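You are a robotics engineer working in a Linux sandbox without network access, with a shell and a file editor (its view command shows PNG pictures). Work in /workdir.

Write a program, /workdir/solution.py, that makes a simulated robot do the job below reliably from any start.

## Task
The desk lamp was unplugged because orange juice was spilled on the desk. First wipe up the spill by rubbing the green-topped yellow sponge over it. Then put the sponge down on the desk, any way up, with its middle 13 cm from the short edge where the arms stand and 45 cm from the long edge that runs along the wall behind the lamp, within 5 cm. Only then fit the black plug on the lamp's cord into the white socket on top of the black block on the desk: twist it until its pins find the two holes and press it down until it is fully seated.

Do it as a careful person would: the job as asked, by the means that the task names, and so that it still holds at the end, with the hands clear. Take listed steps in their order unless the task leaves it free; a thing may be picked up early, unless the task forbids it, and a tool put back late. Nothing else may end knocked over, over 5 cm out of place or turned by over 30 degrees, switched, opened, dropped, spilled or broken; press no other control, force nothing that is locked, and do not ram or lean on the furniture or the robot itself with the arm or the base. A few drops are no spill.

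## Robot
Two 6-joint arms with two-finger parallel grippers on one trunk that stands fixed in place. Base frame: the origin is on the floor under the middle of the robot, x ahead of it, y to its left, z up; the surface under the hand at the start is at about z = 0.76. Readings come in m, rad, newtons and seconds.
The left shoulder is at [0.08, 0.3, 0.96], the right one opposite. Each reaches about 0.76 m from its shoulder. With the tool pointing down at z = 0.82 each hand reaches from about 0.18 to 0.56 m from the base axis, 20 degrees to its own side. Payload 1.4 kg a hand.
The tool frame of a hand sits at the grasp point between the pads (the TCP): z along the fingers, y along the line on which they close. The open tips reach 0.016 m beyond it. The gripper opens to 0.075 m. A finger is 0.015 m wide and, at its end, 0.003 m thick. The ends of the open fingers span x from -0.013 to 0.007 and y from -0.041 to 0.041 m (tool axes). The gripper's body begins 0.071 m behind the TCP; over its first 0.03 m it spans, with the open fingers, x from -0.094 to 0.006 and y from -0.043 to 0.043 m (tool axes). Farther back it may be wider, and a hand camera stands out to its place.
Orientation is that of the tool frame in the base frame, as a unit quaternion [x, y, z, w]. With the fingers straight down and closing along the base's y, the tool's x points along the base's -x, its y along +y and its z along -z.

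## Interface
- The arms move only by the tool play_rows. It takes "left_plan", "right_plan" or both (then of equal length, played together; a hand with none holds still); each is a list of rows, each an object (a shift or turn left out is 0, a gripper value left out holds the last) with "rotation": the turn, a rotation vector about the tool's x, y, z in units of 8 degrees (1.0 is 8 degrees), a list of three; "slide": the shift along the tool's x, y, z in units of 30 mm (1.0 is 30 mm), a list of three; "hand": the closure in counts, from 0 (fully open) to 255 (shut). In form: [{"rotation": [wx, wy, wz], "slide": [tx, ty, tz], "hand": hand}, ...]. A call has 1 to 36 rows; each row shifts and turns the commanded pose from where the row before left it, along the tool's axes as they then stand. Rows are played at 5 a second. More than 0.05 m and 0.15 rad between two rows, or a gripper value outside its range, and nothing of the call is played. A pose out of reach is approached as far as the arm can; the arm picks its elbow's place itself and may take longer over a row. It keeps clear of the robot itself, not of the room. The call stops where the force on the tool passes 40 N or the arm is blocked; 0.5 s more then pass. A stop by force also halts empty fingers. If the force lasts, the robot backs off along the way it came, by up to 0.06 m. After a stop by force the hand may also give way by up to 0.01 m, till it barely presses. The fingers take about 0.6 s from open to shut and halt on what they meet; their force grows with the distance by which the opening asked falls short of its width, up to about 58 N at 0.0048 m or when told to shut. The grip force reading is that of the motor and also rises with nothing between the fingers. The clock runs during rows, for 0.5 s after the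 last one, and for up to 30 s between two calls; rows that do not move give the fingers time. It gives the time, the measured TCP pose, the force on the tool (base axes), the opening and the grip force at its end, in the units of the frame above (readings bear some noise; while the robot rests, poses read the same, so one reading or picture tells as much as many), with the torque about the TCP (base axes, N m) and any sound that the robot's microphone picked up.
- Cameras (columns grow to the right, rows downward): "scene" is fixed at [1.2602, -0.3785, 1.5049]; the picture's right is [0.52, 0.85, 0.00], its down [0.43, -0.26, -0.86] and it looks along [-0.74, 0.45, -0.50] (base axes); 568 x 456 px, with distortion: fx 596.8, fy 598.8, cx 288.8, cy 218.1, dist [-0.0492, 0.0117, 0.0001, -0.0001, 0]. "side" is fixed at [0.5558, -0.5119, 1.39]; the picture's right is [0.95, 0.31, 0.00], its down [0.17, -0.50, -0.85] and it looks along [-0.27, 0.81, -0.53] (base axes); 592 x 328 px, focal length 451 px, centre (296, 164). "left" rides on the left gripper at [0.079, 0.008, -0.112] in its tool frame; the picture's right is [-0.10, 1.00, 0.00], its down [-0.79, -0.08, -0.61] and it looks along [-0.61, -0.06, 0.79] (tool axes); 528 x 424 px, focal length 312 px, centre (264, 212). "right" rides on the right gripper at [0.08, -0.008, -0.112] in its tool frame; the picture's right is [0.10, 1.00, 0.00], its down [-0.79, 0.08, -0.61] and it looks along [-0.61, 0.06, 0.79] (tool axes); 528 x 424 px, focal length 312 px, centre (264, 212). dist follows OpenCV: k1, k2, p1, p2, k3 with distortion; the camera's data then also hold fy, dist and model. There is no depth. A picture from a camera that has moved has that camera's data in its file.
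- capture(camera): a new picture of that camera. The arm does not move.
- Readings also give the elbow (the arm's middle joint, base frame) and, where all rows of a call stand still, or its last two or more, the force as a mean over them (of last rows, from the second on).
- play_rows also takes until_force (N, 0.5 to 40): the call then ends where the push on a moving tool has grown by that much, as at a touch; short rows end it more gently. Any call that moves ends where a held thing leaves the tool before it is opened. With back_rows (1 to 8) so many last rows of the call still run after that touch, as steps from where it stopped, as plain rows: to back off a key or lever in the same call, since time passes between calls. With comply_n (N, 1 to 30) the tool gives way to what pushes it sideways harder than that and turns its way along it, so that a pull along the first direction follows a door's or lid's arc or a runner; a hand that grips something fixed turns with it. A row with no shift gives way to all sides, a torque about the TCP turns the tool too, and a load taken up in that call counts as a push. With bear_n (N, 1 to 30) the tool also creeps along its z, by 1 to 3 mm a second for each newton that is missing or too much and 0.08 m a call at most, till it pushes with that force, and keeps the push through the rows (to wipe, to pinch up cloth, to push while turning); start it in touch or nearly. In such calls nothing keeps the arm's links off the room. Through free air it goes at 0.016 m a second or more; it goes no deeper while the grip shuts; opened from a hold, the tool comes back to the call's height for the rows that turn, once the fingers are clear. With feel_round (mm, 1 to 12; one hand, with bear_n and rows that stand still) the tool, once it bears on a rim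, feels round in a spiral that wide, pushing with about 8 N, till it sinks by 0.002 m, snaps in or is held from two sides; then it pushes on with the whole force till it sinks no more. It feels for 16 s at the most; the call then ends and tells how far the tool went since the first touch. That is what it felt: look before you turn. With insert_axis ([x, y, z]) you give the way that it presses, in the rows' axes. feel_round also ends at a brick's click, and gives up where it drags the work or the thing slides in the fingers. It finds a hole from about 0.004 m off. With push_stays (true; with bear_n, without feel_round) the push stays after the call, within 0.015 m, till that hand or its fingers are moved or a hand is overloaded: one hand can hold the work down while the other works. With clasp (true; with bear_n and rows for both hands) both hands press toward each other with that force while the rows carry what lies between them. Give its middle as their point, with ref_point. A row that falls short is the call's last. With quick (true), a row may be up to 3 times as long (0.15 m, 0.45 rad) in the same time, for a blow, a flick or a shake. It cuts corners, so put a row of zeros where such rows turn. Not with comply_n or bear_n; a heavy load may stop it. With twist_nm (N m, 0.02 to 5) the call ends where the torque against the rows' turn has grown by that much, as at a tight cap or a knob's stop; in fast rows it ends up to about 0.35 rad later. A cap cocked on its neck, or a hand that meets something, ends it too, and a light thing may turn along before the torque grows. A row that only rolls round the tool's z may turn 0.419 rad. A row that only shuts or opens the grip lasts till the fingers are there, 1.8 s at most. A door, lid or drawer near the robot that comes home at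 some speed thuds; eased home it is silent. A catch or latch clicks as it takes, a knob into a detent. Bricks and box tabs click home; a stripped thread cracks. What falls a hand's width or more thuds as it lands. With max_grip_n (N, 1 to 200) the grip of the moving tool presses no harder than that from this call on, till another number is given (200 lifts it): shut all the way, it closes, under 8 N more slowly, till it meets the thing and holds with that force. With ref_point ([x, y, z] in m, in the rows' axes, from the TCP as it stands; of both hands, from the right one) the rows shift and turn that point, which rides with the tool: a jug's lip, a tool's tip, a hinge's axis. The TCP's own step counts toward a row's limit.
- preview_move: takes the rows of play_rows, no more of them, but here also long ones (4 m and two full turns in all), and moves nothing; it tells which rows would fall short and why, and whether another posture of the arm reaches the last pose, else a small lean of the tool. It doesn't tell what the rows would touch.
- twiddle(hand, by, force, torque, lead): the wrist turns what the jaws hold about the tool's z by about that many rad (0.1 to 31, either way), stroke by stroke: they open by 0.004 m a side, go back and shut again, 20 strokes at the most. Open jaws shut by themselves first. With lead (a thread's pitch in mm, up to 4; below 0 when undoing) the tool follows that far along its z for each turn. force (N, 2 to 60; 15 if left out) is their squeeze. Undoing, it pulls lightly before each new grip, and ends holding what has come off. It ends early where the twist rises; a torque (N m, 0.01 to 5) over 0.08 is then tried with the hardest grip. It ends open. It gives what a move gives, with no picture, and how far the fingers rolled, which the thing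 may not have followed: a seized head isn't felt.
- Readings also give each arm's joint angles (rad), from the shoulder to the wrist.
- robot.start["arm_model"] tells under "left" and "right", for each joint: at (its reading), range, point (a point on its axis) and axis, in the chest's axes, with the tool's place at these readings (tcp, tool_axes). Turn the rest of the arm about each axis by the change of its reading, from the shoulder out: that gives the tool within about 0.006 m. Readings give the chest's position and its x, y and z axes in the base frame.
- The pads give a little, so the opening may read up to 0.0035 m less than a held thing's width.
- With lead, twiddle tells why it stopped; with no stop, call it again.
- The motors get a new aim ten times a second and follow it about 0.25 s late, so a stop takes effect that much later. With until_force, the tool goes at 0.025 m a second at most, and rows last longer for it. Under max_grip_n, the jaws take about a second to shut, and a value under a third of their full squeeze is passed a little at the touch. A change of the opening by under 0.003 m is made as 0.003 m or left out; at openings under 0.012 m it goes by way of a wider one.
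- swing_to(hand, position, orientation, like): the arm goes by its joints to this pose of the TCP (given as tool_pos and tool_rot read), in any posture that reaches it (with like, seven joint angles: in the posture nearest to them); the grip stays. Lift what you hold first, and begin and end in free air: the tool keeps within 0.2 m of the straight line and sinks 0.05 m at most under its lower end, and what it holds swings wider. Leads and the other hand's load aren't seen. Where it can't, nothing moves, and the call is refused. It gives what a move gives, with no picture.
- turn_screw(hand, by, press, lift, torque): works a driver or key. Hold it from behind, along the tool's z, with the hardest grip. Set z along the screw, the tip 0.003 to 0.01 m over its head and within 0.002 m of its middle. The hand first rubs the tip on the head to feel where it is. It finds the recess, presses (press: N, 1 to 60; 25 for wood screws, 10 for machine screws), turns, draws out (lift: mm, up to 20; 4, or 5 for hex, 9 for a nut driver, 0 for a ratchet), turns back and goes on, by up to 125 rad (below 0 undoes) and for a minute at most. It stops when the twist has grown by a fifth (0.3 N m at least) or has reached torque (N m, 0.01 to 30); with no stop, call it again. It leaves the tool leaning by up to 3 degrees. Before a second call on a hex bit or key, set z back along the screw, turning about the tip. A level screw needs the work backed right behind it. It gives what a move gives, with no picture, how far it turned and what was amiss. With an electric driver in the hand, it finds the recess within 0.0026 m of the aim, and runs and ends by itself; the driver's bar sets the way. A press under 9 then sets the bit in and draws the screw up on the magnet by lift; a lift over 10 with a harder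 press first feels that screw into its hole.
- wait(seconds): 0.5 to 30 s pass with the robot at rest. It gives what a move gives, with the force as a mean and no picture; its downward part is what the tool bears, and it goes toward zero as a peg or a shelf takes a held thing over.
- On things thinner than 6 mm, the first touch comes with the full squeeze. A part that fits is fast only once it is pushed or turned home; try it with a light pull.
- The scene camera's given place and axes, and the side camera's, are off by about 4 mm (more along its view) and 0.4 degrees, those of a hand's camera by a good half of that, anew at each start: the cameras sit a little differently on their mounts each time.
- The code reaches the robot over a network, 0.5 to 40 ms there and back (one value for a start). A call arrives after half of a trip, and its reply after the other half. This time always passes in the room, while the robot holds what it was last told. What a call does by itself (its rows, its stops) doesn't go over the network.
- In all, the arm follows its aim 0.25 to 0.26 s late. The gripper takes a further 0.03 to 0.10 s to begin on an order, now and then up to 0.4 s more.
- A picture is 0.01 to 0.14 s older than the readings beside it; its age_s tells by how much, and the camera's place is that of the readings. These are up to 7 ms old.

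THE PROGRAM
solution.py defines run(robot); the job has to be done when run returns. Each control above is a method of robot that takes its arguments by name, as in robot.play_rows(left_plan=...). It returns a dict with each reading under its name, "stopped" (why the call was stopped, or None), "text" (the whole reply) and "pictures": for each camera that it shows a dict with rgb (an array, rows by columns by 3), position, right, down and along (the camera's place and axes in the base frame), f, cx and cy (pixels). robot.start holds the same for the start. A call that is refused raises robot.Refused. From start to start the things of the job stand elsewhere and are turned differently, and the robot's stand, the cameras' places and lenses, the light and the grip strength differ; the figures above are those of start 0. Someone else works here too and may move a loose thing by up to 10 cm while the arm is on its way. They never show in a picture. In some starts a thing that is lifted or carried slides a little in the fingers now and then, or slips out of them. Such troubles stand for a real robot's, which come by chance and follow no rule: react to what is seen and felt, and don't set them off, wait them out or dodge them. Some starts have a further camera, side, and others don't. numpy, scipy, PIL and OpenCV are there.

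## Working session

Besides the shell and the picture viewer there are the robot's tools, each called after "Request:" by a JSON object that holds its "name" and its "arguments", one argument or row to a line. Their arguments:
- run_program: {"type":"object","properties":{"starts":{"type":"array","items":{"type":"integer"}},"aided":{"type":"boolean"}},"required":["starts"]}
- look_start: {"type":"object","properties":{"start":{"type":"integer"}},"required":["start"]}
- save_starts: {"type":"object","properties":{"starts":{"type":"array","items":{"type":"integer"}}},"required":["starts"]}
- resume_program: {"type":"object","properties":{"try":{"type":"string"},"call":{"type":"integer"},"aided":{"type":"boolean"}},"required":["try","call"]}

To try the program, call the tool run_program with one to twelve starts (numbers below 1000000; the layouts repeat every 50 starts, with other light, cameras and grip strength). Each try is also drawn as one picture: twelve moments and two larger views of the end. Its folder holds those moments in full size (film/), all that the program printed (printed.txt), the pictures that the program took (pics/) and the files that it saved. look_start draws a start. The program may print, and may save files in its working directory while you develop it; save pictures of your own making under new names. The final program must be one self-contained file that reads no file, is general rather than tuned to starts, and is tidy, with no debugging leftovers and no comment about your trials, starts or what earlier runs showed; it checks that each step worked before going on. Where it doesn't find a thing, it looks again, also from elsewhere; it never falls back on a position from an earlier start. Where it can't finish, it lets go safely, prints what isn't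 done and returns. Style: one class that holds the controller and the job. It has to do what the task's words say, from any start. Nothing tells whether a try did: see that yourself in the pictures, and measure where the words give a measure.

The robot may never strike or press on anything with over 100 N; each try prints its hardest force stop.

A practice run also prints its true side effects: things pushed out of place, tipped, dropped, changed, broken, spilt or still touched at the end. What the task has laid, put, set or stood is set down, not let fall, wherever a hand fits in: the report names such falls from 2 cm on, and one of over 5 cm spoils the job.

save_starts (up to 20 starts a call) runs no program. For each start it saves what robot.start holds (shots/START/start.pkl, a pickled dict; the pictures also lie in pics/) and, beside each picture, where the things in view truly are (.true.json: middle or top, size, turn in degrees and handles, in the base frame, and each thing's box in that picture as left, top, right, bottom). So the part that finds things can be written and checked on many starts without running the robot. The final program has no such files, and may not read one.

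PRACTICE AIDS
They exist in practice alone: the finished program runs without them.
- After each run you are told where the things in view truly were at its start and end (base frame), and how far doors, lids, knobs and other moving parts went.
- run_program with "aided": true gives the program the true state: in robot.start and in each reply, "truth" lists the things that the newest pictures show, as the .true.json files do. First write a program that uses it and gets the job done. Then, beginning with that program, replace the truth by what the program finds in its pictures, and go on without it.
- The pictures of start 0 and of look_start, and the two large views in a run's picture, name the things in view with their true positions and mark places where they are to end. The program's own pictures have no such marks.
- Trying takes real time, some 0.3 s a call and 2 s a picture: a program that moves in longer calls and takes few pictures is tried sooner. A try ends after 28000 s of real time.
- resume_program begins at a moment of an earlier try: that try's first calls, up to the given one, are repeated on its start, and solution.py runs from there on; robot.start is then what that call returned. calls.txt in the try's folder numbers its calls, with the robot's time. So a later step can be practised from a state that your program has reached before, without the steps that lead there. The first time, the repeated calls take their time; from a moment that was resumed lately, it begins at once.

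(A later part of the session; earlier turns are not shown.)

Request:
{"name": "run_program", "arguments": {
  "starts": [7,8,11,22,43,40,31,18,32,47],
  "aided": true
}}

```text
start 7: the program ran to its end; ended at 530 s after 454 calls; force stops 0; side effects: none; picture: runs/040_start7/film.png
truly, at the start (base frame, m): sponge middle [0.547, -0.115, 0.776]; desk middle [0.817, -1.001, 0.38], turned -45.0 degrees; lamp plug middle [0.724, -0.306, 0.789], turned -112.0 degrees; desk socket middle [0.785, -0.177, 0.794], turned -45.0 degrees; coin middle [0.315, -0.506, 0.761], turned 105.0 degrees; magnifying glass middle [0.205, -0.502, 0.769], turned -33.0 degrees; coin middle [0.371, -0.499, 0.761], turned 5.0 degrees; coin middle [0.417, -0.523, 0.761], turned 55.0 degrees; coin middle [0.368, -0.552, 0.761], turned -45.0 degrees
truly, at the end (base frame, m): sponge middle [0.37, -0.309, 0.776]; desk middle [0.817, -1.001, 0.38], turned -45.0 degrees; lamp plug middle [0.725, -0.265, 0.778], turned -68.0 degrees; desk socket middle [0.785, -0.177, 0.794], turned -45.0 degrees; coin middle [0.315, -0.506, 0.761], turned 105.0 degrees; coin middle [0.371, -0.499, 0.761], turned 5.0 degrees; magnifying glass middle [0.205, -0.502, 0.769], turned -33.0 degrees; coin middle [0.417, -0.523, 0.761], turned 55.0 degrees; coin middle [0.368, -0.552, 0.761], turned -45.0 degrees; ruler middle [0.209, -0.64, 0.761], turned -44.0 degrees; note checker middle [0.636, -0.467, 0.804], turned -45.0 degrees
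truly, parts that move: note checker switch turns from -12 (shut) to 12 (open) degrees: -12 at the start, -12 to -12 on the way, -12 at the end; desk lamp switch turns from -12 (shut) to 12 (open) degrees: 12 at the start, 12 to 12 on the way, 12 at the end
Not done: fit the plug (the plug is not in the socket).

start 8: the program ran to its end; ended at 286 s after 257 calls; force stops 0; side effects: none; picture: runs/040_start8/film.png
truly, at the start (base frame, m): sponge middle [0.563, 0.215, 0.776]; desk middle [1.385, -0.23, 0.38], turned 0.0 degrees; lamp plug middle [0.791, 0.194, 0.789], turned -101.0 degrees; desk socket middle [0.78, 0.33, 0.794], turned 0.0 degrees
truly, at the end (base frame, m): sponge middle [0.585, -0.049, 0.776]; desk middle [1.385, -0.23, 0.38], turned 0.0 degrees; desk socket middle [0.78, 0.33, 0.794], turned 0.0 degrees; magnifying glass middle [0.6, -0.31, 0.769], turned 12.0 degrees
truly, parts that move: note checker switch turns from -12 (shut) to 12 (open) degrees: -12 at the start, -12 to -12 on the way, -12 at the end; desk lamp switch turns from -12 (shut) to 12 (open) degrees: 12 at the start, 12 to 12 on the way, 12 at the end
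Not done: fit the plug (the plug lies where the hand cannot take it).

start 11: the program ran to its end; ended at 321 s after 266 calls; force stops 0; side effects: none; picture: runs/040_start11/film.png
truly, at the start (base frame, m): sponge middle [0.515, 0.172, 0.776]; desk middle [1.335, -0.28, 0.38], turned 0.0 degrees; lamp plug middle [0.744, 0.128, 0.789], turned 117.0 degrees; desk socket middle [0.73, 0.28, 0.794], turned 0.0 degrees
truly, at the end (base frame, m): sponge middle [0.534, -0.097, 0.776]; desk middle [1.335, -0.28, 0.38], turned 0.0 degrees; lamp plug middle [0.73, 0.28, 0.816], turned 0.0 degrees; desk socket middle [0.73, 0.28, 0.794], turned 0.0 degrees; magnifying glass middle [0.55, -0.36, 0.769], turned 12.0 degrees; coin middle [0.63, -0.285, 0.761], turned 150.0 degrees; coin middle [0.665, -0.24, 0.761], turned 50.0 degrees
truly, parts that move: note checker switch turns from -12 (shut) to 12 (open) degrees: -12 at the start, -12 to -12 on the way, -12 at the end; desk lamp switch turns from -12 (shut) to 12 (open) degrees: 12 at the start, 12 to 12 on the way, 12 at the end
The job is done.

start 22: the program ran to its end; ended at 202 s after 173 calls; force stops 0; side effects: none; picture: runs/040_start22/film.png
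truly, at the start (base frame, m): sponge middle [0.547, 0.17, 0.776]; desk middle [1.335, -0.28, 0.38], turned 0.0 degrees; lamp plug middle [0.704, 0.106, 0.789], turned 89.0 degrees; desk socket middle [0.73, 0.28, 0.794], turned 0.0 degrees
truly, at the end (base frame, m): sponge middle [0.534, -0.094, 0.776]; desk middle [1.335, -0.28, 0.38], turned 0.0 degrees; lamp plug middle [0.73, 0.28, 0.816], turned 0.0 degrees; desk socket middle [0.73, 0.28, 0.794], turned 0.0 degrees; magnifying glass middle [0.55, -0.36, 0.769], turned 12.0 degrees; coin middle [0.63, -0.285, 0.761], turned 150.0 degrees; coin middle [0.665, -0.24, 0.761], turned 50.0 degrees
truly, parts that move: note checker switch turns from -12 (shut) to 12 (open) degrees: -12 at the start, -12 to -12 on the way, -12 at the end; desk lamp switch turns from -12 (shut) to 12 (open) degrees: 12 at the start, 12 to 12 on the way, 12 at the end
The job is done.

start 43: the program ran to its end; ended at 619 s after 495 calls; force stops 0; side effects: none; picture: runs/040_start43/film.png
truly, at the start (base frame, m): sponge middle [0.534, 0.171, 0.776]; desk middle [1.335, -0.28, 0.38], turned 0.0 degrees; lamp plug middle [0.637, 0.174, 0.778], turned -159.0 degrees; desk socket middle [0.73, 0.28, 0.794], turned 0.0 degrees
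truly, at the end (base frame, m): sponge middle [0.528, -0.093, 0.776]; desk middle [1.335, -0.28, 0.38], turned 0.0 degrees; lamp plug middle [0.634, 0.298, 0.778], turned 141.0 degrees; desk socket middle [0.73, 0.28, 0.794], turned 0.0 degrees; magnifying glass middle [0.55, -0.36, 0.769], turned 12.0 degrees; coin middle [0.63, -0.285, 0.761], turned 150.0 degrees; coin middle [0.665, -0.24, 0.761], turned 50.0 degrees
truly, parts that move: note checker switch turns from -12 (shut) to 12 (open) degrees: -12 at the start, -12 to -12 on the way, -12 at the end; desk lamp switch turns from -12 (shut) to 12 (open) degrees: 12 at the start, 12 to 12 on the way, 12 at the end
Not done: fit the plug (the plug is not in the socket).

start 40: the program ran to its end; ended at 251 s after 209 calls; force stops 0; side effects: none; picture: runs/040_start40/film.png
truly, at the start (base frame, m): sponge middle [0.368, 0.214, 0.776]; desk middle [1.185, -0.23, 0.38], turned 0.0 degrees; lamp plug middle [0.521, 0.091, 0.78], turned -120.0 degrees; desk socket middle [0.58, 0.33, 0.794], turned 0.0 degrees; coin middle [0.515, -0.19, 0.761], turned 50.0 degrees; coin middle [0.48, -0.235, 0.761], turned 150.0 degrees; magnifying glass middle [0.4, -0.31, 0.769], turned 12.0 degrees; coin middle [0.565, -0.175, 0.761], turned 100.0 degrees; coin middle [0.55, -0.23, 0.761], turned 0.0 degrees; lamp cord middle [0.684, 0.222, 0.772]; note checker middle [0.68, 0.02, 0.804], turned 0.0 degrees
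truly, at the end (base frame, m): sponge middle [0.384, -0.05, 0.776]; desk middle [1.185, -0.23, 0.38], turned 0.0 degrees; lamp plug middle [0.58, 0.33, 0.816], turned 0.0 degrees; desk socket middle [0.58, 0.33, 0.794], turned 0.0 degrees; magnifying glass middle [0.4, -0.31, 0.769], turned 12.0 degrees; coin middle [0.48, -0.235, 0.761], turned 150.0 degrees; ruler middle [0.5, -0.405, 0.761], turned 1.0 degrees; coin middle [0.515, -0.19, 0.761], turned 50.0 degrees; coin middle [0.55, -0.23, 0.761], turned 0.0 degrees; coin middle [0.565, -0.175, 0.761], turned 100.0 degrees; lamp cord middle [0.669, 0.35, 0.801]
truly, parts that move: note checker switch turns from -12 (shut) to 12 (open) degrees: -12 at the start, -12 to -12 on the way, -12 at the end; desk lamp switch turns from -12 (shut) to 12 (open) degrees: 12 at the start, 12 to 12 on the way, 12 at the end
The job is done.

start 31: the program ran to its end; ended at 474 s after 401 calls; force stops 0; side effects: none; picture: runs/040_start31/film.png
truly, at the start (base frame, m): sponge middle [0.525, 0.148, 0.776]; desk middle [1.335, -0.28, 0.38], turned 0.0 degrees; lamp plug middle [0.618, 0.147, 0.778], turned -157.0 degrees; desk socket middle [0.73, 0.28, 0.794], turned 0.0 degrees
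truly, at the end (base frame, m): sponge middle [0.533, -0.099, 0.776]; desk middle [1.335, -0.28, 0.38], turned 0.0 degrees; lamp plug middle [0.73, 0.28, 0.816], turned 180.0 degrees; desk socket middle [0.73, 0.28, 0.794], turned 0.0 degrees; magnifying glass middle [0.55, -0.36, 0.769], turned 12.0 degrees; coin middle [0.63, -0.285, 0.761], turned 150.0 degrees; coin middle [0.665, -0.24, 0.761], turned 50.0 degrees
truly, parts that move: note checker switch turns from -12 (shut) to 12 (open) degrees: -12 at the start, -12 to -12 on the way, -12 at the end; desk lamp switch turns from -12 (shut) to 12 (open) degrees: 12 at the start, 12 to 12 on the way, 12 at the end
The job is done.

start 18: the program ran to its end; ended at 229 s after 190 calls; force stops 0; side effects: none; picture: runs/040_start18/film.png
truly, at the start (base frame, m): sponge middle [0.414, 0.268, 0.776]; desk middle [1.235, -0.18, 0.38], turned 0.0 degrees; lamp plug middle [0.585, 0.238, 0.778], turned 8.0 degrees; desk socket middle [0.63, 0.38, 0.794], turned 0.0 degrees; coin middle [0.53, -0.185, 0.761], turned 150.0 degrees; coin middle [0.565, -0.14, 0.761], turned 50.0 degrees; magnifying glass middle [0.45, -0.26, 0.769], turned 12.0 degrees; coin middle [0.615, -0.125, 0.761], turned 100.0 degrees; coin middle [0.6, -0.18, 0.761], turned 0.0 degrees
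truly, at the end (base frame, m): sponge middle [0.422, 0.004, 0.776]; desk middle [1.235, -0.18, 0.38], turned 0.0 degrees; lamp plug middle [0.63, 0.38, 0.816], turned 0.0 degrees; desk socket middle [0.63, 0.38, 0.794], turned 0.0 degrees; magnifying glass middle [0.45, -0.26, 0.769], turned 12.0 degrees; ruler middle [0.55, -0.355, 0.761], turned 1.0 degrees; coin middle [0.53, -0.185, 0.761], turned 150.0 degrees; coin middle [0.565, -0.14, 0.761], turned 50.0 degrees; coin middle [0.6, -0.18, 0.761], turned 0.0 degrees; coin middle [0.615, -0.125, 0.761], turned 100.0 degrees
truly, parts that move: note checker switch turns from -12 (shut) to 12 (open) degrees: -12 at the start, -12 to -12 on the way, -12 at the end; desk lamp switch turns from -12 (shut) to 12 (open) degrees: 12 at the start, 12 to 12 on the way, 12 at the end
The job is done.

start 32: the program ran to its end; ended at 256 s after 212 calls; force stops 0; side effects: none; picture: runs/040_start32/film.png
truly, at the start (base frame, m): sponge middle [0.418, 0.274, 0.776]; desk middle [1.235, -0.18, 0.38], turned 0.0 degrees; lamp plug middle [0.601, 0.161, 0.781], turned -125.0 degrees; desk socket middle [0.63, 0.38, 0.794], turned 0.0 degrees; coin middle [0.53, -0.185, 0.761], turned 150.0 degrees; magnifying glass middle [0.45, -0.26, 0.769], turned 12.0 degrees; coin middle [0.565, -0.14, 0.761], turned 50.0 degrees; coin middle [0.615, -0.125, 0.761], turned 100.0 degrees; coin middle [0.6, -0.18, 0.761], turned 0.0 degrees
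truly, at the end (base frame, m): sponge middle [0.436, 0.002, 0.776]; desk middle [1.235, -0.18, 0.38], turned 0.0 degrees; lamp plug middle [0.63, 0.38, 0.816], turned 0.0 degrees; desk socket middle [0.63, 0.38, 0.794], turned 0.0 degrees; magnifying glass middle [0.45, -0.26, 0.769], turned 12.0 degrees; ruler middle [0.55, -0.355, 0.761], turned 1.0 degrees; coin middle [0.53, -0.185, 0.761], turned 150.0 degrees; coin middle [0.565, -0.14, 0.761], turned 50.0 degrees; coin middle [0.6, -0.18, 0.761], turned 0.0 degrees; coin middle [0.615, -0.125, 0.761], turned 100.0 degrees
truly, parts that move: note checker switch turns from -12 (shut) to 12 (open) degrees: -12 at the start, -12 to -12 on the way, -12 at the end; desk lamp switch turns from -12 (shut) to 12 (open) degrees: 12 at the start, 12 to 12 on the way, 12 at the end
The job is done.

start 47: the program ran to its end; ended at 839 s after 515 calls; force stops 0; side effects: none; picture: runs/040_start47/film.png
truly, at the start (base frame, m): sponge middle [0.345, 0.27, 0.776]; desk middle [1.135, -0.18, 0.38], turned 0.0 degrees; lamp plug middle [0.465, 0.175, 0.778], turned -143.0 degrees; desk socket middle [0.53, 0.38, 0.794], turned 0.0 degrees; coin middle [0.465, -0.14, 0.761], turned 50.0 degrees; coin middle [0.43, -0.185, 0.761], turned 150.0 degrees; coin middle [0.515, -0.125, 0.761], turned 100.0 degrees; magnifying glass middle [0.35, -0.26, 0.769], turned 12.0 degrees; coin middle [0.5, -0.18, 0.761], turned 0.0 degrees; note checker middle [0.63, 0.07, 0.804], turned 0.0 degrees; note checker switch middle [0.7, 0.086, 0.851], turned to -12.0 degrees (shut -12.0, open 12.0)
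truly, at the end (base frame, m): sponge middle [0.348, -0.002, 0.776]; desk middle [1.135, -0.18, 0.38], turned 0.0 degrees; lamp plug middle [0.53, 0.38, 0.816], turned 0.0 degrees; desk socket middle [0.53, 0.38, 0.794], turned 0.0 degrees; magnifying glass middle [0.35, -0.26, 0.769], turned 12.0 degrees; ruler middle [0.45, -0.355, 0.761], turned 1.0 degrees; coin middle [0.43, -0.185, 0.761], turned 150.0 degrees; coin middle [0.465, -0.14, 0.761], turned 50.0 degrees; coin middle [0.5, -0.18, 0.761], turned 0.0 degrees; coin middle [0.515, -0.125, 0.761], turned 100.0 degrees; lamp cord middle [0.626, 0.394, 0.801]; eraser middle [0.65, 0.235, 0.766], turned 25.0 degrees; calculator middle [0.65, -0.22, 0.77], turned -8.0 degrees; note checker middle [0.63, 0.07, 0.804], turned 0.0 degrees
truly, parts that move: note checker switch turns from -12 (shut) to 12 (open) degrees: -12 at the start, -12 to -12 on the way, -12 at the end; desk lamp switch turns from -12 (shut) to 12 (open) degrees: 12 at the start, 12 to 12 on the way, 12 at the end
The job is done.
```

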